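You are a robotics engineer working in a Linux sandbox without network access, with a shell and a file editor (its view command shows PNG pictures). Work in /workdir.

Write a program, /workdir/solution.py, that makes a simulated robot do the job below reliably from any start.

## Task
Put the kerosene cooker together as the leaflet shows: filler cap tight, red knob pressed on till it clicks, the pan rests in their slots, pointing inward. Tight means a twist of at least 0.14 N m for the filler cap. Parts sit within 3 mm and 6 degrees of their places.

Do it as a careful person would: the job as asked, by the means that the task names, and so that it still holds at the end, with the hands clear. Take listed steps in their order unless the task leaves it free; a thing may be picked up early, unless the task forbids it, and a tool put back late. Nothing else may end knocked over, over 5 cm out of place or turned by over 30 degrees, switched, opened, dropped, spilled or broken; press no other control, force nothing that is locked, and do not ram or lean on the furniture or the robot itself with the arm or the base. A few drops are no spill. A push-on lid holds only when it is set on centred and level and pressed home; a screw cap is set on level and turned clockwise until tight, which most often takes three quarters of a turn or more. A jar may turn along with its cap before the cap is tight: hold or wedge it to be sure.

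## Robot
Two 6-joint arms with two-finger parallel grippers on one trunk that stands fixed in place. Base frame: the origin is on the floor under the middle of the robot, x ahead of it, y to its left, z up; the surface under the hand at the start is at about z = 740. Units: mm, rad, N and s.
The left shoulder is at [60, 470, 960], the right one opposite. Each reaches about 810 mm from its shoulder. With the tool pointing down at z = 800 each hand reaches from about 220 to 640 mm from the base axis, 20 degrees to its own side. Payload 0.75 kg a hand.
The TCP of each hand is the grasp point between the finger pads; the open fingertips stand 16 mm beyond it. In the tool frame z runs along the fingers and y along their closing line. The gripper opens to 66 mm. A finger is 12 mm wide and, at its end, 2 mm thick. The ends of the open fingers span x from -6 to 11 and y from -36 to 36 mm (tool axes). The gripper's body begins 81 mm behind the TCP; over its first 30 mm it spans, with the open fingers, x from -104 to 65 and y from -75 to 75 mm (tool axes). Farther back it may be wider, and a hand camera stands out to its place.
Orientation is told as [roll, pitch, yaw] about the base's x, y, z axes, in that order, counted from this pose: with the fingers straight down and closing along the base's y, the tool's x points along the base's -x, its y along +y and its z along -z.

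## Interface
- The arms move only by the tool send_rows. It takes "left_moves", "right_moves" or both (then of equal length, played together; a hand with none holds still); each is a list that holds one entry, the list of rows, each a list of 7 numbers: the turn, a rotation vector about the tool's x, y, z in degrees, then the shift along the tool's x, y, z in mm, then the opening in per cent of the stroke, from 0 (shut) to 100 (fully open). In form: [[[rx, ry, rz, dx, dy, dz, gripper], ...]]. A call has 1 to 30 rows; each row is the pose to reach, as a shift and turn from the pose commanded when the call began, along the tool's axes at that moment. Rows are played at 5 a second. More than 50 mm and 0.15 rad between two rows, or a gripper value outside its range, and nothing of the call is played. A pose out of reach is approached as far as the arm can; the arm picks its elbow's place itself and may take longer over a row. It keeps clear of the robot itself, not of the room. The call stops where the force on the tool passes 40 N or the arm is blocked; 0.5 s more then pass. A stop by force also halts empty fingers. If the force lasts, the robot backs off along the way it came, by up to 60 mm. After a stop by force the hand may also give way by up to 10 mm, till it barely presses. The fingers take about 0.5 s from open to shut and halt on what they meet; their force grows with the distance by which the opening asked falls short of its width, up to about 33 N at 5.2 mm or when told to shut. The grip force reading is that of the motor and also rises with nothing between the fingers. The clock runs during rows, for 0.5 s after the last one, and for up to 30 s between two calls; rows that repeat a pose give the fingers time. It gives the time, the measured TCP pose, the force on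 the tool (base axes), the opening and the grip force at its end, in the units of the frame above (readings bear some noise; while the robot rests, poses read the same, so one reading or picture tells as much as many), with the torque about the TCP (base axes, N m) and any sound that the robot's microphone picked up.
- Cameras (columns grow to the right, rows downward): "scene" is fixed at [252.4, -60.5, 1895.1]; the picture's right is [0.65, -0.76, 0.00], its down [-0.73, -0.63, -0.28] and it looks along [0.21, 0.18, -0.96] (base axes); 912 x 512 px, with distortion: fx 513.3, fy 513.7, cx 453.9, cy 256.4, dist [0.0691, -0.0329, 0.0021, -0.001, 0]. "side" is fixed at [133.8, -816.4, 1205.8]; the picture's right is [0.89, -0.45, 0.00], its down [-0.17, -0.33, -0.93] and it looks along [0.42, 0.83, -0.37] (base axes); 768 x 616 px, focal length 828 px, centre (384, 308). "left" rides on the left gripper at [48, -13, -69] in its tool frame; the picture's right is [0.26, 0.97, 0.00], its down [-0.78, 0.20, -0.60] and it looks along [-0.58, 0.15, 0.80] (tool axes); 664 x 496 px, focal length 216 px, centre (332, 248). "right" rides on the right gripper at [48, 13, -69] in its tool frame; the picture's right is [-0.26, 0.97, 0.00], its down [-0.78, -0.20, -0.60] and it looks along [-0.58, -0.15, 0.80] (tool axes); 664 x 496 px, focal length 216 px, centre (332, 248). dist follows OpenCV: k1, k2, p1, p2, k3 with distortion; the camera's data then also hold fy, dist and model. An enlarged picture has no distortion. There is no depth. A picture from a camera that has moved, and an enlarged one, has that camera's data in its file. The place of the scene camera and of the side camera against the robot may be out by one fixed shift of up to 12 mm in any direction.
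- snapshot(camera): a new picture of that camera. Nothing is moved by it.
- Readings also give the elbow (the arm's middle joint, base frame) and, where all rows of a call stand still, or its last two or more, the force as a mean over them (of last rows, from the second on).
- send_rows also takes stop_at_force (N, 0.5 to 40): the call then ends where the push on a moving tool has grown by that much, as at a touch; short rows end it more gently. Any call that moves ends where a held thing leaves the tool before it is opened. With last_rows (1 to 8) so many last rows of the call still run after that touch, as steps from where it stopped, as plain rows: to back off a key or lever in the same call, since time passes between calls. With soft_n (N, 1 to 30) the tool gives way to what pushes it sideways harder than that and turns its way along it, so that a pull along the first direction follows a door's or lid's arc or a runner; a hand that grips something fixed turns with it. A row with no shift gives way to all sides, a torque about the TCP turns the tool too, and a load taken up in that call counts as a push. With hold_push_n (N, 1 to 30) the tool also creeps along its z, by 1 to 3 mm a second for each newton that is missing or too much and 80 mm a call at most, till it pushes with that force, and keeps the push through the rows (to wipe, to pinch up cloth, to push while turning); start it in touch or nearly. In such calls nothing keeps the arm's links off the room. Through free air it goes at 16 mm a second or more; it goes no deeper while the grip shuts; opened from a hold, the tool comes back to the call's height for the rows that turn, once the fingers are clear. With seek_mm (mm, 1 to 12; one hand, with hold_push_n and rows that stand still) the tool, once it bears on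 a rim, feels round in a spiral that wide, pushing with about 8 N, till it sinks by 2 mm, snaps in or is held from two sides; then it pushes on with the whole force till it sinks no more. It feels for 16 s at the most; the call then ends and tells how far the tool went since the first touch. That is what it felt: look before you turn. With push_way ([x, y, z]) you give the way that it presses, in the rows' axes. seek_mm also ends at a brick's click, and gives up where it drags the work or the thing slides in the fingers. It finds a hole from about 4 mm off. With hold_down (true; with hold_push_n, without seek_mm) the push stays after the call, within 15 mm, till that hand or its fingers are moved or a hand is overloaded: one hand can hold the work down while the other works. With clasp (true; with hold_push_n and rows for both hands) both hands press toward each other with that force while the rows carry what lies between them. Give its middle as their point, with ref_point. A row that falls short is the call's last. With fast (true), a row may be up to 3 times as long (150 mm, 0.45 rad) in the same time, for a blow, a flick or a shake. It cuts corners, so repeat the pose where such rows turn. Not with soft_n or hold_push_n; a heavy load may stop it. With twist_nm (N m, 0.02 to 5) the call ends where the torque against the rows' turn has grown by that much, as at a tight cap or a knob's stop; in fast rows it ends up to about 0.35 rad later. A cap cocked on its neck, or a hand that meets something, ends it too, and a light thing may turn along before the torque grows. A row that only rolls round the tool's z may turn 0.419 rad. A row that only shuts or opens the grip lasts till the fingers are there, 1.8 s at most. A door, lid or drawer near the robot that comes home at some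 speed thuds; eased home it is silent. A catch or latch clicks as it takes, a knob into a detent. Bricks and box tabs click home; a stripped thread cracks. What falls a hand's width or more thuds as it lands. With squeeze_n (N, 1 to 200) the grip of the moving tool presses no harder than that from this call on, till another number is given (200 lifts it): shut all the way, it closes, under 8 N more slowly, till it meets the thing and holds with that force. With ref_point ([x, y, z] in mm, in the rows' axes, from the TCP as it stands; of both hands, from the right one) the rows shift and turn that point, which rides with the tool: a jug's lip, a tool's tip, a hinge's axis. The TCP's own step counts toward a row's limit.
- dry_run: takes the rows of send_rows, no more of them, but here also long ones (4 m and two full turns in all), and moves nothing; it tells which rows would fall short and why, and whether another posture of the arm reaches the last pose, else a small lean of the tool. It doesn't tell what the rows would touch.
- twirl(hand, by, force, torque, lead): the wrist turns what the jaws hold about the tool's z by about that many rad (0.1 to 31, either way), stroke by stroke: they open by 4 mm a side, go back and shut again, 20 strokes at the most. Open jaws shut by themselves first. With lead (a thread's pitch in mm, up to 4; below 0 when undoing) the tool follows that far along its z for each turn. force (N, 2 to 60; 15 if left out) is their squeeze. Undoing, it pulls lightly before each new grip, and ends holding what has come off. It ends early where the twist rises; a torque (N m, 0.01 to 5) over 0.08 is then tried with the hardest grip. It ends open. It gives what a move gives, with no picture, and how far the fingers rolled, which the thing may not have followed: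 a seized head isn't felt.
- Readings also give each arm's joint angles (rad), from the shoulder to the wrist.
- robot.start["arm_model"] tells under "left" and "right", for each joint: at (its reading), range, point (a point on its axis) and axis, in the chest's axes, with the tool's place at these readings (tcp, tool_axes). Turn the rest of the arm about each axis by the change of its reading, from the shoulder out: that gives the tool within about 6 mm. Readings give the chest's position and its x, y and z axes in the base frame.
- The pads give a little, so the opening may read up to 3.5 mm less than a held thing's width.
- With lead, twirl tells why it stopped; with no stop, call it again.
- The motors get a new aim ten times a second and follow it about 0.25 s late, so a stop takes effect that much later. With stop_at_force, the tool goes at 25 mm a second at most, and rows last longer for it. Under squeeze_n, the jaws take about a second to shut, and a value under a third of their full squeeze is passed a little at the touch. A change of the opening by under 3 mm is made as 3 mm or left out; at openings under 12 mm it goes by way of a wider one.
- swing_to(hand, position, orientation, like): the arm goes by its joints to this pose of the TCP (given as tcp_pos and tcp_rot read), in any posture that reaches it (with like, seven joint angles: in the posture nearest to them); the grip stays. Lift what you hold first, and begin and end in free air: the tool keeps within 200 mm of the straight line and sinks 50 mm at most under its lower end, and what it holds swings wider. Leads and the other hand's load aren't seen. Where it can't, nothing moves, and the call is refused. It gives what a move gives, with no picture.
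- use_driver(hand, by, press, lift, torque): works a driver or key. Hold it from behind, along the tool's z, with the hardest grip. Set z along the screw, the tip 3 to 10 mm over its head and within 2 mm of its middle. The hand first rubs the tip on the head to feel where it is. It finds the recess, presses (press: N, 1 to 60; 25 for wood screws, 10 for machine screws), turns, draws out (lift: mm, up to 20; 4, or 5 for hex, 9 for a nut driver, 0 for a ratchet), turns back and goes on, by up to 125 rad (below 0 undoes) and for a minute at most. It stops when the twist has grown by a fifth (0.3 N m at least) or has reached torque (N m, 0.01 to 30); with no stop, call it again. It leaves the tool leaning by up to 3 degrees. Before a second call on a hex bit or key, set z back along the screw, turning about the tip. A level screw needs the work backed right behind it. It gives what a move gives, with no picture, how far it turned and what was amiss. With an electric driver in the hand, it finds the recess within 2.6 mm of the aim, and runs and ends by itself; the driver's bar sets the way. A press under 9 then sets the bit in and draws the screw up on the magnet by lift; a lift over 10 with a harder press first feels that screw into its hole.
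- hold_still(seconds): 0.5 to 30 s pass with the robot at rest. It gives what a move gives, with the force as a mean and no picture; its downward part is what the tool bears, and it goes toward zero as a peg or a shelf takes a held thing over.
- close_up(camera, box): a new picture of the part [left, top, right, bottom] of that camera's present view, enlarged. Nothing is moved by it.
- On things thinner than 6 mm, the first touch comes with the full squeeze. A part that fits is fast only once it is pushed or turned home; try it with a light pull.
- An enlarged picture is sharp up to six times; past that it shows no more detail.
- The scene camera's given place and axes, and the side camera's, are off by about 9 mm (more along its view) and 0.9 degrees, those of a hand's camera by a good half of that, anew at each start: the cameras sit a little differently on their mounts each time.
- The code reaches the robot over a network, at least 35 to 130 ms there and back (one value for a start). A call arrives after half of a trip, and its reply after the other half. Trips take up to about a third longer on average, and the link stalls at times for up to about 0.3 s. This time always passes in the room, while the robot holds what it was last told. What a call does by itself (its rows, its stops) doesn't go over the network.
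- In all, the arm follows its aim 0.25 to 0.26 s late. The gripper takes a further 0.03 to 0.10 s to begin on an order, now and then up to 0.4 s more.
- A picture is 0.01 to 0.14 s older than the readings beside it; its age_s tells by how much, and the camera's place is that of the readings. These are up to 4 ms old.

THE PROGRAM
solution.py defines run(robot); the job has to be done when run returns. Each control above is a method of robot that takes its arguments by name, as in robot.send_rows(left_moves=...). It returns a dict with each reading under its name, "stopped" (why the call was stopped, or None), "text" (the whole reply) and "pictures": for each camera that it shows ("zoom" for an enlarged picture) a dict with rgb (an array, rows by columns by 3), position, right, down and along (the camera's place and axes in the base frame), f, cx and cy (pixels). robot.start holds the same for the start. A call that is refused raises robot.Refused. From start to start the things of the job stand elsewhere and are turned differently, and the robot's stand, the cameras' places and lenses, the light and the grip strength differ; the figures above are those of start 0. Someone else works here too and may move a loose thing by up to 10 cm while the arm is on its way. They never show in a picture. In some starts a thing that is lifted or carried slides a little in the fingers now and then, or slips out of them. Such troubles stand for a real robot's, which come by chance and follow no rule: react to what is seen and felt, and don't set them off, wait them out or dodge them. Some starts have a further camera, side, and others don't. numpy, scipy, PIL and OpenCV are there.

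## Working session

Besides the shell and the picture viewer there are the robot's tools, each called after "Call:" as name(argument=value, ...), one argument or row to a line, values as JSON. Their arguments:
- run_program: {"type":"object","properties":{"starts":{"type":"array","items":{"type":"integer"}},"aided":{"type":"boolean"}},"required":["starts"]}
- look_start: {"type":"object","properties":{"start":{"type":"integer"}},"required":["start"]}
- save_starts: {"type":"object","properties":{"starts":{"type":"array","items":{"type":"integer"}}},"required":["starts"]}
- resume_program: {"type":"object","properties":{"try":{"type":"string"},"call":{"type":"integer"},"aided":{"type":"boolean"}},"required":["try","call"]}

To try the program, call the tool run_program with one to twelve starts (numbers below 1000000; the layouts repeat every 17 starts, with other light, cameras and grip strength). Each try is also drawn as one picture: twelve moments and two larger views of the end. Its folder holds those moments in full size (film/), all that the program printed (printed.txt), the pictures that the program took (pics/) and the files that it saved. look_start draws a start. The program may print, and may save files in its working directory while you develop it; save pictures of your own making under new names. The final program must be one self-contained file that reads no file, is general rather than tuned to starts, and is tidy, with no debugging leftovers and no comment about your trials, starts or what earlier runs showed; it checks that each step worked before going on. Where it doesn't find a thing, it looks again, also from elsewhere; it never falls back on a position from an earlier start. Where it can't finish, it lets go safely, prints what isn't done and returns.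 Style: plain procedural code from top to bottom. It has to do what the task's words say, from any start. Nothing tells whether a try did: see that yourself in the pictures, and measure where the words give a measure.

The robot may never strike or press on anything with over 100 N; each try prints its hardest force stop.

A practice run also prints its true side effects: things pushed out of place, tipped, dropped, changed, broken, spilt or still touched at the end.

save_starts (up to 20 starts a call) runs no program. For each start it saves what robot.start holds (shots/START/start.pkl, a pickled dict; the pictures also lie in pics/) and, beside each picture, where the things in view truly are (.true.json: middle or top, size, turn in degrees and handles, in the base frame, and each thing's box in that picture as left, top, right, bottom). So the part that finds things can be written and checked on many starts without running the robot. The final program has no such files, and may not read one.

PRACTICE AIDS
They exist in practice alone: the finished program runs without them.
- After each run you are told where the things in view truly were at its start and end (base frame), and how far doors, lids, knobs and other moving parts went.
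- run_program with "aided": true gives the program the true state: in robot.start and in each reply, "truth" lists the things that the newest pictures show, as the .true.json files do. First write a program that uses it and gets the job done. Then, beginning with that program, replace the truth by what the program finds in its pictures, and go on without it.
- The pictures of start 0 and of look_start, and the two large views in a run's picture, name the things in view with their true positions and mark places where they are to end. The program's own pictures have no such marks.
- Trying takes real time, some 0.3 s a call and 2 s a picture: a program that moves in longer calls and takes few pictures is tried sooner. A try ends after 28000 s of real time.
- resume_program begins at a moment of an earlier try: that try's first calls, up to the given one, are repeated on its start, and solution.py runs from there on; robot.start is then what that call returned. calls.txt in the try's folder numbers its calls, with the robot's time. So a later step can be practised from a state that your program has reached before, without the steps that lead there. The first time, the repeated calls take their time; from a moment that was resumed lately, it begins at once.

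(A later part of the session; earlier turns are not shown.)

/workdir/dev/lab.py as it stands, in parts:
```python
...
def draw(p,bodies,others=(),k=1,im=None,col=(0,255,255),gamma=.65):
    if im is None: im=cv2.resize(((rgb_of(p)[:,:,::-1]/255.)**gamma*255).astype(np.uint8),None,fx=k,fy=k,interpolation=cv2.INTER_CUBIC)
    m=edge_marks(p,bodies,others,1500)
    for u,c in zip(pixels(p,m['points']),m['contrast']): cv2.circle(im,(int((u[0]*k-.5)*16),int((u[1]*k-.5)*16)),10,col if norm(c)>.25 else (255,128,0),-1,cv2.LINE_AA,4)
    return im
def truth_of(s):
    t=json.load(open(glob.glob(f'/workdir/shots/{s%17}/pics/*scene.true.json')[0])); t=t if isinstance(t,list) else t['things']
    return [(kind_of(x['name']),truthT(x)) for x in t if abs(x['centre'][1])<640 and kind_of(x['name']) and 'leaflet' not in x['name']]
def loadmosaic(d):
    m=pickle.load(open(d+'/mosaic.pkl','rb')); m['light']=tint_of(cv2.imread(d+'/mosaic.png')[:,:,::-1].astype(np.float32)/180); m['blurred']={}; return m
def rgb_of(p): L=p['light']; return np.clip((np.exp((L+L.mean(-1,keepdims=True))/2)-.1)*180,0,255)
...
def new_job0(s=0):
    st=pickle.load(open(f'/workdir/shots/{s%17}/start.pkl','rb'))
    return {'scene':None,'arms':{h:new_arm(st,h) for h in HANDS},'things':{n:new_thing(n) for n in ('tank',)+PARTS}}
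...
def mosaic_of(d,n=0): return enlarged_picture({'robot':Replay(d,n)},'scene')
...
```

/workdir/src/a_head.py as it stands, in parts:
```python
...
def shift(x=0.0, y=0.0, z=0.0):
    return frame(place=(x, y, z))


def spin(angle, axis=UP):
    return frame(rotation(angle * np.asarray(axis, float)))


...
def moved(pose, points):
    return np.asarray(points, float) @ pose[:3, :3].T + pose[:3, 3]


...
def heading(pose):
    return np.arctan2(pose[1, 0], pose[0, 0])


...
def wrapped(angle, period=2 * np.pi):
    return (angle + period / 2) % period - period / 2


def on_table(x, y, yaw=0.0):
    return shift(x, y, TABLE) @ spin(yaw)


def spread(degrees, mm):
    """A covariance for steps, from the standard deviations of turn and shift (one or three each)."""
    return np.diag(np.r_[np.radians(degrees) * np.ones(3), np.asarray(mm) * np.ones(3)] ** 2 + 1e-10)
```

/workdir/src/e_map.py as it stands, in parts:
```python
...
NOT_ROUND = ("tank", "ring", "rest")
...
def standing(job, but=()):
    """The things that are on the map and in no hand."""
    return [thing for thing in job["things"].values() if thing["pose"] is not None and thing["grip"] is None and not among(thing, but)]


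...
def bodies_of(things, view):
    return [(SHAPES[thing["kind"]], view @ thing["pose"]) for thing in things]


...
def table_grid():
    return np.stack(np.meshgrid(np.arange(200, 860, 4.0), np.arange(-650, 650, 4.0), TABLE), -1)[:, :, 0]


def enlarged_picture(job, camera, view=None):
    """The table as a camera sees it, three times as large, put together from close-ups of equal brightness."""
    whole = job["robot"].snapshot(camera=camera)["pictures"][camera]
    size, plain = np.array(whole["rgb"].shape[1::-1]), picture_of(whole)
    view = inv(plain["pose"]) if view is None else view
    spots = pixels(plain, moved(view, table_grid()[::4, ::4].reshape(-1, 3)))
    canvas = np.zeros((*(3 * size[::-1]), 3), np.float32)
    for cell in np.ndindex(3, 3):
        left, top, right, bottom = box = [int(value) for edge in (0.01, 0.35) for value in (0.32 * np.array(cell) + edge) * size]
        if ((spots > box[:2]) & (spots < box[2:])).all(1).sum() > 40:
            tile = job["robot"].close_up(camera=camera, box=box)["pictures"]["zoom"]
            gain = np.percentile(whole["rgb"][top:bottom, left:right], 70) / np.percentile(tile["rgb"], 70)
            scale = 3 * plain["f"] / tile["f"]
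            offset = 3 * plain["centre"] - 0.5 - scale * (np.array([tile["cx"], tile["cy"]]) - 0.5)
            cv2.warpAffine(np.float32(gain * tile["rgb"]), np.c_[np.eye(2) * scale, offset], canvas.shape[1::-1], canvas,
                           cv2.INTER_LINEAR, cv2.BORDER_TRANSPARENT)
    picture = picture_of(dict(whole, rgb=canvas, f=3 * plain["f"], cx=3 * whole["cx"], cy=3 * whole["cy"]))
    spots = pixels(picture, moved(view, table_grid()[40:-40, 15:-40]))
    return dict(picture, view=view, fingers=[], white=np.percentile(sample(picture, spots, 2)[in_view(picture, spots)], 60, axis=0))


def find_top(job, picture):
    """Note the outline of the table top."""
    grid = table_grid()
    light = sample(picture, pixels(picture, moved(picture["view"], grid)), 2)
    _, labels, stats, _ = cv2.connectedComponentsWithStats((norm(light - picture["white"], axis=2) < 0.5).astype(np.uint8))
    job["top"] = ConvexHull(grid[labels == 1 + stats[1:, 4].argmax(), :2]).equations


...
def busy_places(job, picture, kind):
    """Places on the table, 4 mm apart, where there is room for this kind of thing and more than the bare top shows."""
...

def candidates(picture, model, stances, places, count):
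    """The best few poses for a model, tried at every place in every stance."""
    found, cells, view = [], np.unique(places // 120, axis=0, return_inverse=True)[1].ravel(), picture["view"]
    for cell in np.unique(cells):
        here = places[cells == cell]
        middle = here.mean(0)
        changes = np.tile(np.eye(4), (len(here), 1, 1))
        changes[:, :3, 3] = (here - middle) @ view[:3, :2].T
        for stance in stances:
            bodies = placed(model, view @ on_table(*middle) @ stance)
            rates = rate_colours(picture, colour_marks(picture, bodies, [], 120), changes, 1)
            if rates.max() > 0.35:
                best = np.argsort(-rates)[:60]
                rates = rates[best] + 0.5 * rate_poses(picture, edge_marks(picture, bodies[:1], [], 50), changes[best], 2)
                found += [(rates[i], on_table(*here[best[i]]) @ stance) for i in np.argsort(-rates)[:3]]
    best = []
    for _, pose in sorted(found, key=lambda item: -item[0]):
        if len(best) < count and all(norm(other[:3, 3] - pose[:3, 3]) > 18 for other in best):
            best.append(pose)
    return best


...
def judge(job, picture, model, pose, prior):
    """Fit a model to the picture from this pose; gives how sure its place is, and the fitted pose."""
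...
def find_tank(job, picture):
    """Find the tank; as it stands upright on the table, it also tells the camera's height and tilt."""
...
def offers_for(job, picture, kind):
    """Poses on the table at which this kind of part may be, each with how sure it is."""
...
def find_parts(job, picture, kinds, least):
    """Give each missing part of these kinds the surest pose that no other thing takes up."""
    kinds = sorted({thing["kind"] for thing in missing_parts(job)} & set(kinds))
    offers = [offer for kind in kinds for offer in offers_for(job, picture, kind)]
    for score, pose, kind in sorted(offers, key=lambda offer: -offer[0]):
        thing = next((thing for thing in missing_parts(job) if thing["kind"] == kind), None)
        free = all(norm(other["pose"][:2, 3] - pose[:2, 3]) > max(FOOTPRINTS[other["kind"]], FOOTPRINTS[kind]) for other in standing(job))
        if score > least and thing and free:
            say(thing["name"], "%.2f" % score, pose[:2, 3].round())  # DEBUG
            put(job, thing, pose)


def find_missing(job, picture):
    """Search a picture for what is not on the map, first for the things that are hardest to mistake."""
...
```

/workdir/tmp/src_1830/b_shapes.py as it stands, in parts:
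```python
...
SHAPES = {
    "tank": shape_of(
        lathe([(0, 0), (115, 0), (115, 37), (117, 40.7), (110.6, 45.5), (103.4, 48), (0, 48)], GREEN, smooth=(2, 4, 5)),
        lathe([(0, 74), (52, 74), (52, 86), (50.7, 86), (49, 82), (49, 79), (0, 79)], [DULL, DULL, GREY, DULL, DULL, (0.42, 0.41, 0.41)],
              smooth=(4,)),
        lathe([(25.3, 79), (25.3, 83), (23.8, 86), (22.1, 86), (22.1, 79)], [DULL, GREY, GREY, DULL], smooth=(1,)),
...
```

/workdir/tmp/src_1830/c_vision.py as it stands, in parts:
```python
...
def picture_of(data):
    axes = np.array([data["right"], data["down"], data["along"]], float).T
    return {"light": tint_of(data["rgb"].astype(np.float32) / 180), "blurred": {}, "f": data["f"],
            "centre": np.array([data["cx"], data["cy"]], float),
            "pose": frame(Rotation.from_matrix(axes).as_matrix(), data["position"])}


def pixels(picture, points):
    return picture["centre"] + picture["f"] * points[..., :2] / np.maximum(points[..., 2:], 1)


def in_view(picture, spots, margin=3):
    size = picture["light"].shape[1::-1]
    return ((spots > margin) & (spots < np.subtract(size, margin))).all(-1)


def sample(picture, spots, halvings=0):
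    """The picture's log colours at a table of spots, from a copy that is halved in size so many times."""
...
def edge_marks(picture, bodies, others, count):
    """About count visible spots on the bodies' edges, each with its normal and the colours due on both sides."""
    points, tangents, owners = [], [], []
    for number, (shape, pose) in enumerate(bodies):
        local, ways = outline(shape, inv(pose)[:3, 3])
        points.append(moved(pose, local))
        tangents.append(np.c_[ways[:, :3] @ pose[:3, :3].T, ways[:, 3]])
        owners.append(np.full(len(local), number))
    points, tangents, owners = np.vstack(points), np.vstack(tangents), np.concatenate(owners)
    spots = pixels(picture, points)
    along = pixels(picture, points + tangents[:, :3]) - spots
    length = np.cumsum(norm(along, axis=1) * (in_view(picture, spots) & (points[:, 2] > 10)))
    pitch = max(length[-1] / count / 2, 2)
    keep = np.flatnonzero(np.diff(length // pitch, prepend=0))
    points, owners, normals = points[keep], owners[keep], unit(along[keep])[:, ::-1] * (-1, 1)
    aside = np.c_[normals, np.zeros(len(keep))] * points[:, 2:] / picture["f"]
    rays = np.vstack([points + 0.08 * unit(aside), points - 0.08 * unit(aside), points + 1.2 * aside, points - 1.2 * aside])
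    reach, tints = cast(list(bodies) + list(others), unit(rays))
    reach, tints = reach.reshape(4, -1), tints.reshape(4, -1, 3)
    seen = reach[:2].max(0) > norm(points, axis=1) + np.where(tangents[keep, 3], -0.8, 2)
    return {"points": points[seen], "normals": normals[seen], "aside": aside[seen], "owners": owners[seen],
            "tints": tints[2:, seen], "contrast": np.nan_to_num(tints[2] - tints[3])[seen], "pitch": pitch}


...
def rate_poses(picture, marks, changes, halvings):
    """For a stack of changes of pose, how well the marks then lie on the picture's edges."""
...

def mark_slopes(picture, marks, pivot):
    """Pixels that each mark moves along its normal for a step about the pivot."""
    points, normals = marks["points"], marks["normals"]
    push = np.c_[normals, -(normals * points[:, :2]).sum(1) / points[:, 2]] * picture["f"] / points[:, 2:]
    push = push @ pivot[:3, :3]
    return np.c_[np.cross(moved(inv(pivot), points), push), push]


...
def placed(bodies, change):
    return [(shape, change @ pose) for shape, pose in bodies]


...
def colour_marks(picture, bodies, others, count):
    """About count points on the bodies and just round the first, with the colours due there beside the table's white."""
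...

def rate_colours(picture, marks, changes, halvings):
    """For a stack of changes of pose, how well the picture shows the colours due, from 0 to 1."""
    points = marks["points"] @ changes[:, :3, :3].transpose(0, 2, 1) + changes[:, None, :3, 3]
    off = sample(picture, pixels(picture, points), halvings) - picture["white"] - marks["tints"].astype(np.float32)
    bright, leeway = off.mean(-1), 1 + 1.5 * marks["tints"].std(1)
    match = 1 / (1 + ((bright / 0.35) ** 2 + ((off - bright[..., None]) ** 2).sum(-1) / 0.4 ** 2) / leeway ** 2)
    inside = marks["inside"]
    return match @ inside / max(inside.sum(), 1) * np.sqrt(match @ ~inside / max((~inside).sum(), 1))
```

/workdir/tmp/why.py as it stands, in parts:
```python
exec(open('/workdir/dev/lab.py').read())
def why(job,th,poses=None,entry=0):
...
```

View /workdir/tmp/m.png

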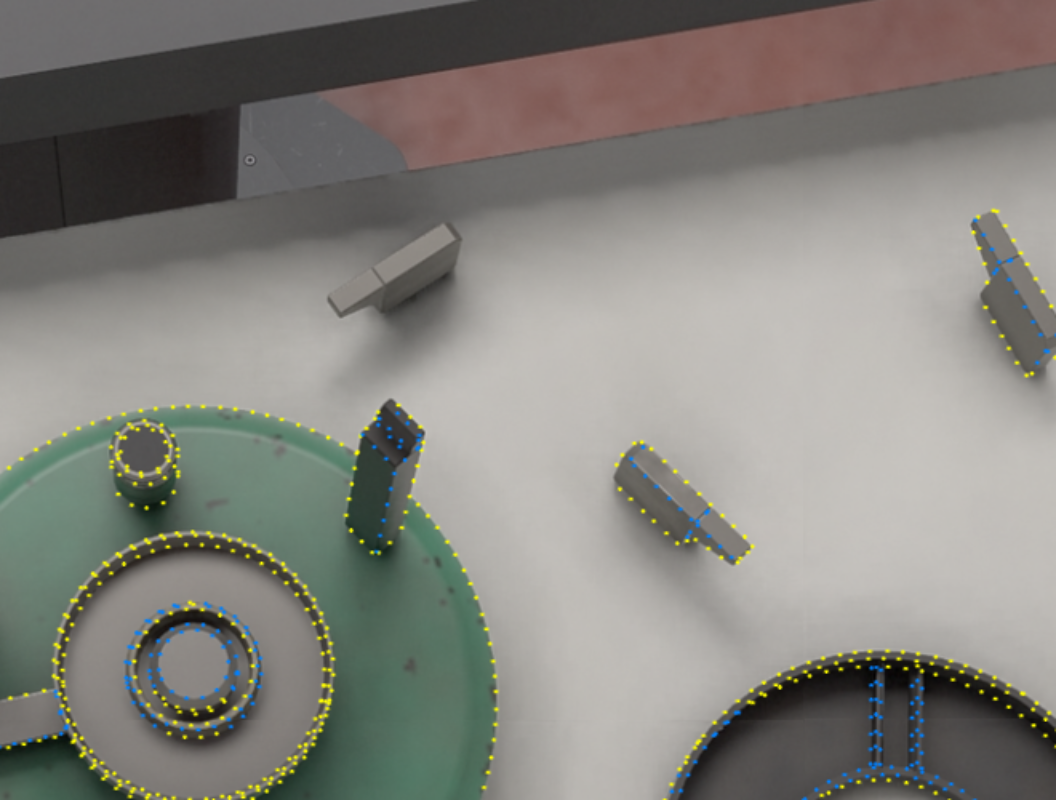

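```bash
cd /workdir; ls runs; cat > tmp/q.py <<'E'
exec(open('/workdir/dev/lab.py').read())
job=new_job0(15); p=mosaic_of('runs/023_start15'); find_top(job,p); find_missing(job,p)
pl=busy_places(job,p,'rest'); print(len(pl)); t=np.array([274,102.]); print(np.sort(norm(pl-t,axis=1))[:5])
model=[(SHAPES['rest'],np.eye(4))]
for yaw in (105,114,120):
    pose=on_table(*t,np.radians(yaw)); sc,pose=judge(job,p,model,pose,spread((0,0,6),(3,3,0))); print(sc,pose[:2,3],np.degrees(heading(pose)))
    b=placed(model,p['view']@pose); m=colour_marks(p,b,[],120); print(rate_colours(p,m,np.eye(4)[None],1), rate_poses(p,edge_marks(p,b,[],50),np.eye(4)[None],2))
off=sample(p,pixels(p,m['points'])[None],1)[0]-p['white']; print(off[m['inside']].mean(0),m['tints'][m['inside']].mean(0),off[~m['inside']].mean(0))
E
python3 tmp/q.py; ls tmp | head -80
```

```text
002_start0
003_start0
004_start0
005_start0
005_start11
005_start2
005_start6
005_start9
006_start2
007_start2
008_start10
009_start10
010_start10
011_start0
011_start1
011_start10
011_start11
011_start2
011_start3
011_start4
011_start5
011_start6
011_start7
011_start8
011_start9
012_start15
013_start15
014_start15
015_start15
016_start15
017_start15
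018_start15
019_start15
020_start15
021_start15
022_start15
023_start15
024_start15
025_start15
5372
[2.   2.   4.47 4.47 4.47]
0.16785086839125737 [282.3  106.22] 113.09581383663293
[0.4] [0.43]
0.16606042422645728 [282.23 106.37] 113.15245094731266
[0.4] [0.43]
0.1667573545399164 [282.18 106.47] 113.1923551175041
[0.4] [0.43]
[-0.83 -0.83 -0.85] [-0.61 -0.64 -0.68] [-0.43 -0.43 -0.43]
X.pkl
a1.py
a10.py
a11.py
a12.py
a13.py
a2.py
a3.py
a4.py
a5.py
a6.py
a7.py
a8.py
a9.py
b1.py
b2.py
b3.py
b4.py
b5.py
b6.py
b7.py
b8.py
box.py
err.pkl
err2.pkl
finger.pkl
lag.npy
lag.py
lag2.py
lag3.py
lay.py
m.png
mont.py
o1.txt
o2.txt
ov.py
ov0.png
ov1.png
ov10.png
ov11.png
ov2.png
ov3.png
ov4.png
ov5.png
ov6.png
ov7.png
ov8.png
ov9.png
p1.txt
p2.txt
q.py
simplan.py
src_1830
t1.py
t2.py
t3.py
t4.py
t5.py
tank.pkl
tank2.pkl
view0.pkl
view1.pkl
view10.pkl
view11.pkl
view2.pkl
view3.pkl
view4.pkl
view5.pkl
view6.pkl
view7.pkl
view8.pkl
view9.pkl
why.py
```

```bash
cd /workdir; ls runs/011_start0 runs/011_start0/pics | head -40; python3 - <<'E'
import re
s=open('/workdir/src/c_vision.py').read()
old=s[s.index("def rate_colours"):]
new='''def rate_colours(picture, marks, changes, halvings):
    """For a stack of changes of pose, how well the picture shows the colours due, from 0 to 1; the spot may lie in shade."""
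    points = marks["points"] @ changes[:, :3, :3].transpose(0, 2, 1) + changes[:, None, :3, 3]
    off = sample(picture, pixels(picture, points), halvings) - picture["white"] - marks["tints"].astype(np.float32)
    bright, leeway, inside = off.mean(-1), 1 + 1.5 * marks["tints"].std(1), marks["inside"]
    hue, shade = off - bright[..., None], np.clip(bright @ ~inside / max((~inside).sum(), 1), -0.45, 0)
    bright = bright - np.outer(shade, 1 - inside / 2)
    match = 1 / (1 + ((bright / 0.35) ** 2 + (hue ** 2).sum(-1) / 0.4 ** 2) / leeway ** 2)
    return match @ inside / max(inside.sum(), 1) * np.sqrt(match @ ~inside / max((~inside).sum(), 1))


'''
open('/workdir/src/c_vision.py','w').write(s.replace(old,new))
E
cat > dev/surv.py <<'E'
# surv.py RUNGLOB : offline survey test against the truth
exec(open('/workdir/dev/lab.py').read())
for d in sorted(sum([glob.glob('/workdir/runs/'+a) for a in sys.argv[1:]],[])):
    s=int(d.split('start')[1]); job=new_job0(s); t0=time.time()
    p=loadmosaic(d) if os.path.exists(d+'/mosaic.pkl') else mosaic_of(d)
    if 'fingers' not in p:
        p['view']=inv(p['pose']); p['fingers']=[]; sp=pixels(p,moved(p['view'],table_grid()[40:-40,15:-40])); p['white']=np.percentile(sample(p,sp,2)[in_view(p,sp)],60,axis=0)
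    out=[]; say=lambda *a: out.append(a)
    find_top(job,p); find_missing(job,p); T=truth_of(s); off=job['things']['tank']['pose'][:2,3]-[P for k,P in T if k=='tank'][0][:2,3]
    sc={a[0]:a[1] for a in out if len(a)==3}; line=''
    for n,t in job['things'].items():
        if t['pose'] is None: line+=f' {n}:MISSING'; continue
        e,P=min(((norm(P[:2,3]+off-t['pose'][:2,3]),P) for k,P in T if k==t['kind']),key=lambda x:x[0])
        a=abs(np.degrees(wrapped(heading(P)-heading(t['pose']),{'ring':2*np.pi/3}.get(t['kind'],2*np.pi)))) if t['kind'] in NOT_ROUND else 0
        line+=f" {n[:4]}{sc.get(n,'')[1:]}"+(f'!!{e:.0f}mm' if e>12 else '')+(f'!!{a:.0f}deg' if a>8 else '')
    print(d[14:],'%.0fs'%(time.time()-t0),line)
E
python3 dev/surv.py '011_*' '023*'
```

```text
runs/011_start0:
calls.txt
film
film.png
log.pkl
mosaic.pkl
mosaic.png
pics
printed.txt
solution.py

runs/011_start0/pics:
000_left.json
000_left.png
000_right.json
000_right.png
000_scene.json
000_scene.png
000_side.json
000_side.png
006_zoom.json
006_zoom.png
007_zoom.json
007_zoom.png
008_zoom.json
008_zoom.png
009_zoom.json
009_zoom.png
010_zoom.json
010_zoom.png
011_zoom.json
011_zoom.png
012_zoom.json
012_zoom.png
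013_zoom.json
013_zoom.png
011_start0 11s  tank cap.48 knob.56 narr.27 spre.80 wide.24 drum.35 ring.52 rest.70 rest.58 rest.55
011_start1 14s  tank cap.46 knob.37 narr.44 spre.71 wide.37 drum.37 ring.41 rest.42 rest.42 rest.42
011_start10 11s  tank cap.60 knob.40 narr.33 spre.80 wide.39 drum.30 ring.57 rest.71 rest.56 rest.55
011_start11 15s  tank cap.53 knob.40 narr.50 spre.58 wide.43 drum.30 ring.49 rest.67 rest.59 rest.57
011_start2 15s  tank cap.49 knob.45 narr.28 spre.83 wide.39 drum.19 ring.54 rest.54 rest.52 rest.51
011_start3 15s  tank cap.58 knob.40 narr.23 spre.85 wide.30 drum.27 ring.53 rest.53 rest.53 rest.50
011_start4 14s  tank cap.62 knob.45 narr.36 spre.60 wide.36 drum.30 ring.55 rest.45 rest.44 rest.43
011_start5 12s  tank cap.63 knob.44 narr.41 spre.77 wide.33 drum.29 ring.53 rest.71 rest.70 rest.64
011_start6 14s  tank cap.60 knob.38 narr.43 spre.69 wide.45 drum.22 ring.53 rest.59 rest.55 rest.50
011_start7 13s  tank cap.62 knob.41 narr.47 spre.64 wide.39 drum.31 ring.56 rest.61 rest.53 rest.49
011_start8 13s  tank cap.61 knob.40 narr.39 spre.69 wide.42 drum.38 ring.55 rest.67 rest.51 rest.44
011_start9 17s  tank cap.52 knob.42 narr.51 spre.68 wide.46 drum.27 ring.55 rest.67 rest.60 rest.20!!201mm!!27deg
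023_start15 19s  tank cap.44 knob.51 narr.49 spre.42 wide.40 drum.31 ring.50 rest.61 rest.52 rest 3:MISSING
```

```bash
cd /workdir; cat > tmp/q.py <<'E'
exec(open('/workdir/dev/lab.py').read())
ims=[]
for s,p in ((15,mosaic_of('runs/023_start15')),(9,loadmosaic('runs/011_start9')),(2,loadmosaic('runs/011_start2')),(3,loadmosaic('runs/011_start3'))):
    if 'fingers' not in p:
        p['view']=inv(p['pose']); p['fingers']=[]; sp=pixels(p,moved(p['view'],table_grid()[40:-40,15:-40])); p['white']=np.percentile(sample(p,sp,2)[in_view(p,sp)],60,axis=0)
    job=new_job0(s); find_top(job,p); find_tank(job,p); T=truth_of(s); off=job['things']['tank']['pose'][:3,3]-[P for k,P in T if k=='tank'][0][:3,3]
    for k,P in T:
        if k=='tank': continue
        model=[(SHAPES[k],np.eye(4))]; sc,pose=judge(job,p,model,shift(*off)@P,spread((0,0,6*(k in NOT_ROUND)),(4,4,0)))
        b=placed(model,p['view']@pose); col=rate_colours(p,colour_marks(p,b,bodies_of(standing(job),p['view']),600),np.eye(4)[None],1)[0]
        if sc<0.33:
            print(s,k,'%.2f col %.2f edge %.2f'%(sc,col,sc/col), rate_colours(p,colour_marks(p,b,[],120),np.eye(4)[None],1))
            im=draw(p,b,bodies_of(standing(job),p['view'])); c=pixels(p,moved(b[0][1],[SHAPES[k]['middle']]))[0].astype(int); raw=draw(p,[(SHAPES['tank'],shift(1e4,0,10))]) if 0 else ((rgb_of(p)[:,:,::-1]/255.)**.65*255).astype(np.uint8)
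            ims.append(cv2.resize(np.vstack([x[c[1]-100:c[1]+100,c[0]-100:c[0]+100] for x in (im,raw)]),None,fx=1.3,fy=1.3))
cv2.imwrite('tmp/m.png',np.hstack(ims))
E
python3 tmp/q.py
```

```text
15 drum 0.31 col 0.63 edge 0.49 [0.65]
15 rest 0.24 col 0.57 edge 0.43 [0.58]
9 drum 0.27 col 0.54 edge 0.50 [0.56]
2 narrow sleeve 0.28 col 0.46 edge 0.59 [0.48]
2 drum 0.19 col 0.47 edge 0.41 [0.46]
3 narrow sleeve 0.22 col 0.44 edge 0.50 [0.43]
3 wide sleeve 0.29 col 0.58 edge 0.50 [0.57]
3 drum 0.27 col 0.62 edge 0.44 [0.62]
```

View /workdir/tmp/m.png

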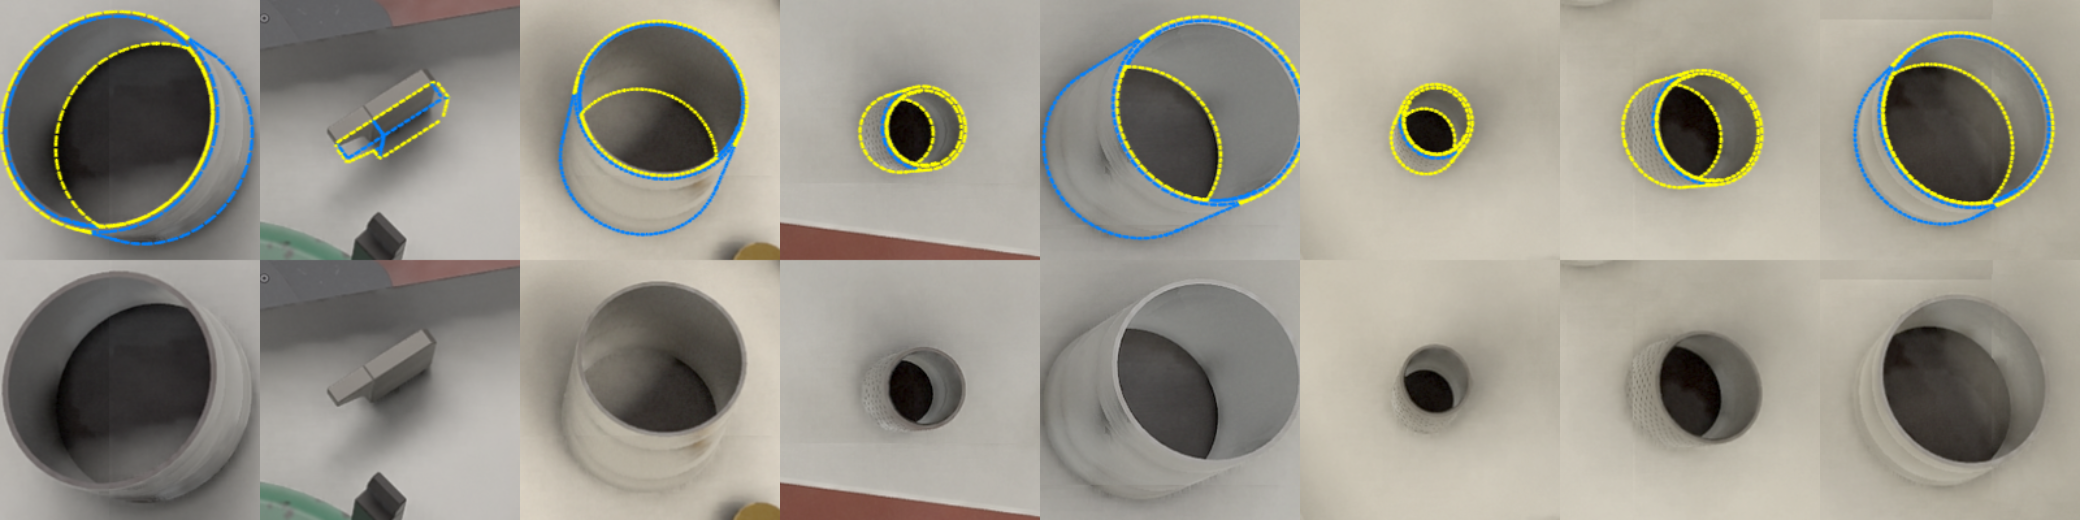

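```bash
cd /workdir; cat > tmp/q.py <<'E'
exec(open('/workdir/dev/lab.py').read())
print([(k,P[:2,3]) for k,P in truth_of(9) if k=='rest'])
ims=[]
for s,p in ((15,mosaic_of('runs/023_start15')),(9,loadmosaic('runs/011_start9'))):
    if 'fingers' not in p:
        p['view']=inv(p['pose']); p['fingers']=[]; sp=pixels(p,moved(p['view'],table_grid()[40:-40,15:-40])); p['white']=np.percentile(sample(p,sp,2)[in_view(p,sp)],60,axis=0)
    job=new_job0(s); find_top(job,p); find_missing(job,p); print(job['things']['rest 3']['pose']); 
    if s==9: ims.append(draw(p,bodies_of(standing(job),p['view'])))
    job['things']['rest 3']['pose']=None
    model=[(SHAPES['rest'],np.eye(4))]
    for pose in candidates(p,model,[spin(a) for a in np.radians(np.arange(0,360,15))],busy_places(job,p,'rest'),12):
        sc,P=judge(job,p,model,pose,spread((0,0,6),(3,3,0))); print(pose[:2,3],np.degrees(heading(pose)).round(),'%.2f'%sc,P[:2,3],np.degrees(heading(P)).round())
cv2.imwrite('tmp/m.png',cv2.resize(ims[0],None,fx=.5,fy=.5,interpolation=cv2.INTER_AREA))
E
python3 tmp/q.py
```

```text
[('rest', array([281., 302.])), ('rest', array([318., -92.])), ('rest', array([283., 183.]))]
None
[276. 122.] 150.0 0.10 [272.38 118.56] 136.0
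[ 556. -282.] -60.0 0.17 [ 548.88 -284.04] -67.0
[576. -34.] 75.0 0.05 [575.8  -33.81] 77.0
[ 560. -302.] -105.0 0.15 [ 554.08 -298.1 ] -96.0
[244. 118.] -105.0 0.07 [244.81 118.55] -110.0
[576. -14.] -90.0 0.04 [579.03 -14.03] -90.0
[240.  82.] 105.0 0.17 [238.05  81.01] 90.0
[ 240. -170.] -105.0 0.17 [ 236.62 -169.14] -90.0
[656. 238.] 90.0 0.10 [647.24 236.88] 89.0
[ 444. -466.] 165.0 0.12 [ 441.   -466.43] 162.0
[360. 354.] 180.0 0.06 [358.47 356.8 ] 180.0
[240. -94.] -105.0 0.04 [242.07 -94.1 ] -107.0
[[   0.58    0.82    0.    469.62]
 [  -0.82    0.58    0.   -188.75]
 [   0.     -0.      1.    740.  ]
 [   0.      0.      0.      1.  ]]
[316. -74.] -105.0 0.13 [314.21 -74.64] -107.0
[ 464. -182.] -45.0 0.13 [ 460.94 -183.89] -45.0
[208. 322.] -90.0 0.06 [210.01 320.77] -89.0
[208. 342.] -90.0 0.06 [209.81 341.7 ] -90.0
[236. 326.] 180.0 0.04 [235.09 327.57] 179.0
[ 480. -198.] 135.0 0.05 [ 477.87 -199.39] 138.0
[ 448. -170.] -30.0 0.09 [ 447.77 -170.66] -33.0
[208.  42.] -90.0 0.06 [207.45  41.98] -90.0
[208.  -2.] -75.0 0.03 [208.94  -1.69] -78.0
[ 208. -174.] -90.0 0.05 [ 207.04 -174.32] -89.0
[208. 362.] 90.0 0.05 [209.   362.46] 91.0
[ 204. -154.] -75.0 0.02 [ 205.17 -153.44] -74.0
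```

View /workdir/tmp/m.png

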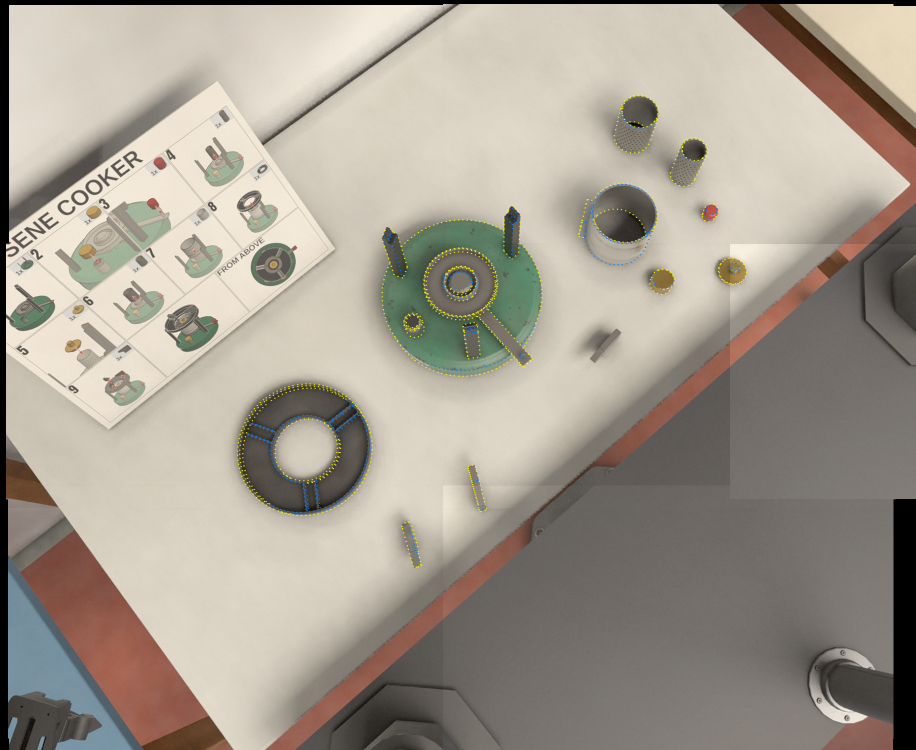

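```bash
cd /workdir; cp -r src tmp/src_1915; python3 - <<'E'
s=open('/workdir/src/c_vision.py').read()
s=s.replace('''def mark_slopes(picture, marks, pivot):''','''def sharp_edges(picture):
    """For eight normals, half-size maps from 0 to 1, one below the other, of where a sharp edge is near; shadows are too soft."""
    light, maps = cv2.pyrDown(picture["light"]), []
    detail = light - cv2.GaussianBlur(light, (0, 0), 2)
    dx, dy = cv2.Sobel(detail, -1, 1, 0), cv2.Sobel(detail, -1, 0, 1)
    steps = [norm(float(np.cos(a)) * dx + float(np.sin(a)) * dy, axis=2) for a in np.arange(8) * np.pi / 8]
    for step, across in zip(steps, steps[4:] + steps[:4]):
        edge = np.clip((step - 1.3 * across - 0.04) / (0.75 * step + 0.1), 0, 1)
        maps.append(cv2.GaussianBlur(cv2.dilate(edge, np.ones((3, 3))), (0, 0), 0.8))
    return np.vstack(maps - np.min(maps, 0))


def rate_outlines(picture, marks, changes):
    """For a stack of changes of pose, the share of the marks that then lie near a sharp edge, whichever side of it is darker."""
    points = marks["points"] @ changes[:, :3, :3].transpose(0, 2, 1) + changes[:, None, :3, 3]
    spots = np.clip(pixels(picture, points), 1, np.subtract(picture["light"].shape[1::-1], 2)).astype(int) // 2
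    maps = np.round(np.arctan2(*marks["normals"].T[::-1]) * 8 / np.pi).astype(int) % 8
    return picture["edges"][spots[..., 1] + maps * len(picture["edges"]) // 8, spots[..., 0]].sum(1) / max(len(maps), 12)


def mark_slopes(picture, marks, pivot):''')
open('/workdir/src/c_vision.py','w').write(s)
s=open('/workdir/src/e_map.py').read()
s=s.replace('''return dict(picture, view=view, fingers=[], white=np.percentile(sample(picture, spots, 2)[in_view(picture, spots)], 60, axis=0))''','''white = np.percentile(sample(picture, spots, 2)[in_view(picture, spots)], 60, axis=0)
    return dict(picture, view=view, fingers=[], white=white, edges=sharp_edges(picture))''')
s=s.replace('''                best = np.argsort(-rates)[:60]
                rates = rates[best] + 0.5 * rate_poses(picture, edge_marks(picture, bodies[:1], [], 50), changes[best], 2)
                found += [(rates[i], on_table(*here[best[i]]) @ stance) for i in np.argsort(-rates)[:3]]
''','''                rates = rates * (0.1 + rate_outlines(picture, edge_marks(picture, bodies[:1], [], 80), changes))
                found += [(rates[i], on_table(*here[i]) @ stance) for i in np.argsort(-rates)[:3]]
''')
s=s.replace('''    for _, pose in sorted(found, key=lambda item: -item[0]):
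        if len(best) < count and all(norm(other[:3, 3] - pose[:3, 3]) > 18 for other in best):
''','''    for _, pose in sorted(found, key=lambda item: -item[0]):
        if len(best) < count and all(norm(other[:3, 3] - pose[:3, 3]) > 18 for other in best):
            if VERB: print('   cand %.2f' % _, pose[:2, 3], np.degrees(heading(pose)).round())  # DEBUG
''')
open('/workdir/src/e_map.py','w').write(s)
s=open('/workdir/dev/lab.py').read()
s=s.replace("""m['blurred']={}; return m""","""m['blurred']={}; m['view']=inv(m['pose']); m['fingers']=[]; sp=pixels(m,moved(m['view'],table_grid()[40:-40,15:-40])); m['white']=np.percentile(sample(m,sp,2)[in_view(m,sp)],60,axis=0); m['edges']=sharp_edges(m); return m""")
s+="\nVERB=False\n"
open('/workdir/dev/lab.py','w').write(s)
open('/workdir/dev/logger.py','a').write("VERB=False\n")
E
cat > tmp/q.py <<'E'
exec(open('/workdir/dev/lab.py').read())
for s,p in ((15,mosaic_of('runs/023_start15')),(9,loadmosaic('runs/011_start9')),(2,loadmosaic('runs/011_start2'))):
    job=new_job0(s); find_top(job,p); find_tank(job,p); T=truth_of(s); off=job['things']['tank']['pose'][:3,3]-[P for k,P in T if k=='tank'][0][:3,3]
    VERB=False; find_parts(job,p,['ring'],.2); find_parts(job,p,set(SHAPES)-{'rest'},.19); VERB=True
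    print([((P[:2,3]+off[:2]).round(),np.degrees(heading(P)).round()) for k,P in T if k=='rest'])
    model=[(SHAPES['rest'],np.eye(4))]
    for pose in candidates(p,model,[spin(a) for a in np.radians(np.arange(0,360,15))],busy_places(job,p,'rest'),6):
        sc,P=judge(job,p,model,pose,spread((0,0,6),(3,3,0))); print('%.2f'%sc,P[:2,3],np.degrees(heading(P)).round(), rate_outlines(p,edge_marks(p,placed(model,p['view']@P),[],200),np.eye(4)[None]))
    VERB=False
    if s==9: H=len(p['edges'])//8; cv2.imwrite('tmp/m.png',255*p['edges'].reshape(8,H,-1)[[0,3,5]].transpose(1,2,0))
E
python3 tmp/q.py
```

```text
[(array([391., 196.]), np.float64(-148.0)), (array([273., 102.]), np.float64(114.0)), (array([323., 352.]), np.float64(15.0))]
   cand 0.69 [328. 354.] 15.0
   cand 0.64 [392. 198.] -150.0
   cand 0.41 [652. 254.] 105.0
   cand 0.40 [276. 106.] 105.0
   cand 0.37 [652. 222.] 75.0
   cand 0.37 [ 556. -314.] -120.0
0.58 [325.9  352.81] 14.0 [0.75]
0.54 [392.18 196.33] -147.0 [0.74]
0.09 [655.56 255.38] 104.0 [0.55]
0.25 [282.15 106.55] 113.0 [0.45]
0.07 [655.4  220.44] 76.0 [0.51]
0.07 [ 555.62 -314.23] -114.0 [0.3]
[(array([266., 318.]), np.float64(-23.0)), (array([303., -76.]), np.float64(-82.0)), (array([268., 199.]), np.float64(155.0))]
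   cand 0.65 [268. 202.] 150.0
   cand 0.58 [268. 322.] -15.0
   cand 0.54 [304. -74.] -75.0
   cand 0.39 [ 472. -194.] -60.0
   cand 0.28 [ 456. -366.] -75.0
   cand 0.27 [620.  78.] -30.0
0.65 [268.1  201.79] 153.0 [0.71]
0.67 [267.13 320.51] -23.0 [0.67]
0.39 [301.7  -73.95] -82.0 [0.68]
0.10 [ 471.58 -194.22] -58.0 [0.47]
0.25 [ 451.23 -367.45] -70.0 [0.36]
0.00 [619.    71.17] -23.0 [0.53]
[(array([446., 102.]), np.float64(138.0)), (array([366., 200.]), np.float64(101.0)), (array([425., 276.]), np.float64(99.0))]
   cand 0.59 [448. 106.] 135.0
   cand 0.57 [372. 202.] 90.0
   cand 0.52 [432. 278.] 90.0
   cand 0.27 [432. 122.] -45.0
   cand 0.24 [596. 198.] 15.0
   cand 0.24 [640. 218.] 45.0
0.54 [447.97 104.9 ] 138.0 [0.68]
0.53 [369.54 203.19] 101.0 [0.74]
0.52 [429.19 279.1 ] 98.0 [0.71]
0.19 [431.75 119.84] -43.0 [0.45]
0.18 [595.74 196.24] 10.0 [0.43]
0.12 [636.43 221.93] 32.0 [0.46][ WARN:0@22.307] global loadsave.cpp:1063 imwrite_ Unsupported depth image for selected encoder is fallbacked to CV_8U.
```

View /workdir/tmp/m.png

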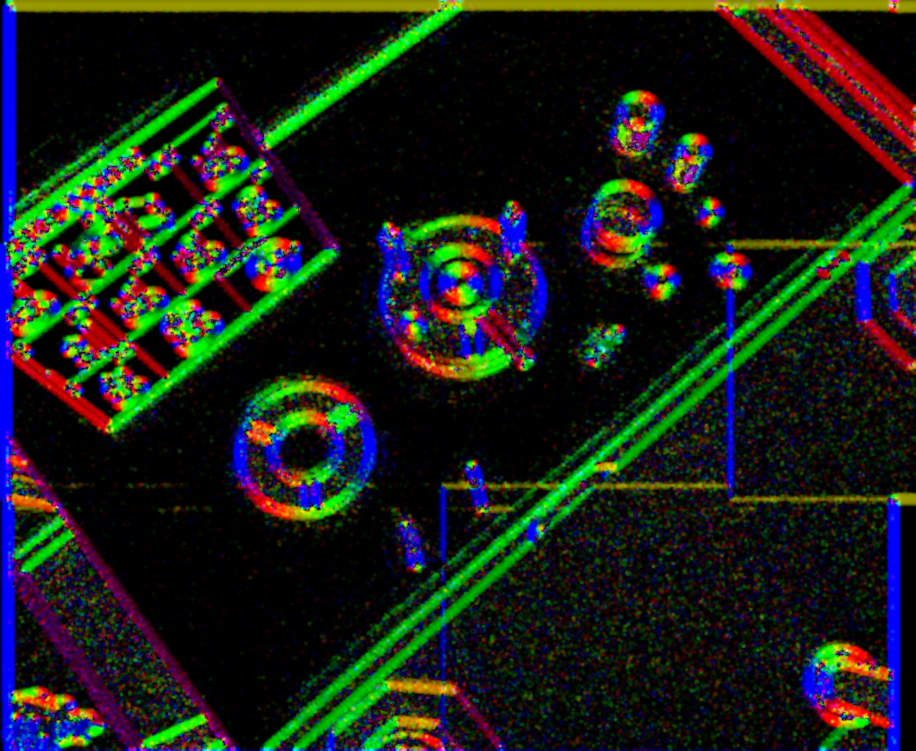

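```bash
cd /workdir; python3 - <<'E'
s=open('/workdir/src/c_vision.py').read()
a=s.index('    light, maps = cv2.pyrDown(picture["light"]), []'); b=s.index('def rate_outlines')
s=s[:a]+'''    light, maps = cv2.pyrDown(picture["light"]), []
    slopes = [(cv2.Sobel(image, -1, 1, 0), cv2.Sobel(image, -1, 0, 1)) for image in (light, cv2.GaussianBlur(light, (0, 0), 2))]
    for a in np.arange(8) * np.pi / 8:
        (step, across), (soft, _) = [[norm(float(np.cos(b)) * dx + float(np.sin(b)) * dy, axis=2) for b in (a, a + np.pi / 2)]
                                     for dx, dy in slopes]
        edge = np.clip((step - 1.3 * across) / (0.7 * step + 0.05), 0, 1) * np.clip((step - 1.2 * soft - 0.05) / 0.15, 0, 1)
        maps.append(cv2.GaussianBlur(cv2.dilate(edge, np.ones((3, 3))), (0, 0), 0.8))
    return maps - np.min(maps, 0)


'''+s[b:]
s=s.replace('half-size maps from 0 to 1, one below the other, of where','half-size maps from 0 to 1 of where')
s=s.replace('''picture["edges"][spots[..., 1] + maps * len(picture["edges"]) // 8, spots[..., 0]]''','''picture["edges"][maps, spots[..., 1], spots[..., 0]]''')
s=s.replace('''"blurred": {}, "f": data["f"],''','''"blurred": {}, "f": data["f"], "shading": 1,''')
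s=s.replace('''"tints": tints[2:, seen], "contrast": np.nan_to_num(tints[2] - tints[3])[seen], "pitch": pitch}''','''"contrast": picture["shading"] * np.nan_to_num(tints[2] - tints[3])[seen], "pitch": pitch}''')
open('/workdir/src/c_vision.py','w').write(s)
s=open('/workdir/src/e_map.py').read()
s=s.replace('''def candidates(picture,''','''def without_known(job, picture):
    """The picture, less the sharp edges of the things on the map."""
    free = np.ones(picture["edges"].shape[1:], np.uint8)
    for shape, pose in bodies_of(standing(job), picture["view"]):
        points = moved(pose, shape["corners"])
        if points[:, 2].min() > 10:
            cv2.fillConvexPoly(free, cv2.convexHull(np.int32(pixels(picture, points) / 2)), 0)
    return dict(picture, edges=picture["edges"] * cv2.erode(free, np.ones((7, 7))))


def candidates(picture,''')
s=s.replace('''    offers = [offer for kind in kinds for offer in offers_for(job, picture, kind)]''','''    offers = [offer for kind in kinds for offer in offers_for(job, without_known(job, picture), kind)]''')
open('/workdir/src/e_map.py','w').write(s)
E
grep -n '"tints"' src/*.py | cut -c1-140
cat > tmp/q.py <<'E'
exec(open('/workdir/dev/lab.py').read())
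for s,p in ((15,mosaic_of('runs/023_start15')),(9,loadmosaic('runs/011_start9')),(2,loadmosaic('runs/011_start2')),(3,loadmosaic('runs/011_start3'))):
    job=new_job0(s); find_top(job,p); find_tank(job,p); T=truth_of(s); off=job['things']['tank']['pose'][:3,3]-[P for k,P in T if k=='tank'][0][:3,3]
    find_parts(job,p,['ring'],.2)
    for kind in ('drum','wide sleeve','narrow sleeve','rest'):
        if kind=='rest': find_parts(job,p,set(SHAPES)-{'rest'},.19)
        model=[(SHAPES[kind],np.eye(4))]; q=without_known(job,p); print(s,kind)
        for pose in candidates(q,model,[spin(a) for a in np.radians(np.arange(0,360,15 if kind=='rest' else 360))],busy_places(job,p,kind),6 if kind=='rest' else 3):
            line=''
            for sh in (1,0):
                sc,P=judge(job,dict(q,shading=sh),model,pose,spread((0,0,6*(kind=='rest')),(3,3,0)))
                line+='  | %.2f o%.2f e%3d'%(sc,rate_outlines(q,edge_marks(p,placed(model,p['view']@P),[],200),np.eye(4)[None])[0],min(norm(X[:2,3]+off[:2]-P[:2,3]) for k,X in T if k==kind))
            print(line,end='\n' if kind=='rest' else ' ;; ')
        print()
E
python3 tmp/q.py | grep -v '^$'
```

```text
src/c_vision.py:246:    return {"points": points[keep], "tints": tints[keep] - shaded(WHITE, 1), "inside": inside[keep]}
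src/c_vision.py:252:    off = sample(picture, pixels(picture, points), halvings) - picture["white"] - marks["tints"].astype(np.float32)
src/c_vision.py:253:    bright, leeway, inside = off.mean(-1), 1 + 1.5 * marks["tints"].std(1), marks["inside"]
15 drum
  | 0.31 o0.90 e  1  | 0.29 o0.89 e  3 ;; 
15 wide sleeve
  | 0.40 o0.88 e  1  | 0.46 o0.88 e  1 ;;   | 0.08 o0.53 e234  | 0.14 o0.51 e234 ;;   | 0.07 o0.27 e433  | 0.13 o0.27 e433 ;; 
15 narrow sleeve
  | 0.49 o0.89 e  2  | 0.54 o0.86 e  3 ;;   | 0.11 o0.63 e431  | 0.16 o0.67 e432 ;;   | 0.06 o0.33 e466  | 0.11 o0.35 e465 ;; 
15 rest
  | 0.58 o0.82 e  2  | 0.58 o0.82 e  2
  | 0.54 o0.84 e  0  | 0.58 o0.84 e  0
  | 0.34 o0.55 e 24  | 0.37 o0.55 e 24
  | 0.25 o0.37 e  9  | 0.36 o0.79 e  0
  | 0.14 o0.44 e 21  | 0.24 o0.54 e 22
  | 0.13 o0.32 e219  | 0.26 o0.32 e220Traceback (most recent call last):
  File "/workdir/tmp/q.py", line 3, in <module>
    job=new_job0(s); find_top(job,p); find_tank(job,p); T=truth_of(s); off=job['things']['tank']['pose'][:3,3]-[P for k,P in T if k=='tank'][0][:3,3]
                                      ~~~~~~~~~^^^^^^^
  File "/workdir/src/e_map.py", line 155, in find_tank
    for pose in candidates(picture, model, [np.eye(4)], busy_places(job, picture, "tank"), 2)]
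                ~~~~~~~~~~^^^^^^^^^^^^^^^^^^^^^^^^^^^^^^^^^^^^^^^^^^^^^^^^^^^^^^^^^^^^^^^^^^^
  File "/workdir/src/e_map.py", line 121, in candidates
    rates = rates * (0.1 + rate_outlines(picture, edge_marks(picture, bodies[:1], [], 80), changes))
                                                  ~~~~~~~~~~^^^^^^^^^^^^^^^^^^^^^^^^^^^^^
  File "/workdir/src/c_vision.py", line 110, in edge_marks
    "contrast": picture["shading"] * np.nan_to_num(tints[2] - tints[3])[seen], "pitch": pitch}
                ~~~~~~~^^^^^^^^^^^
KeyError: 'shading'
```

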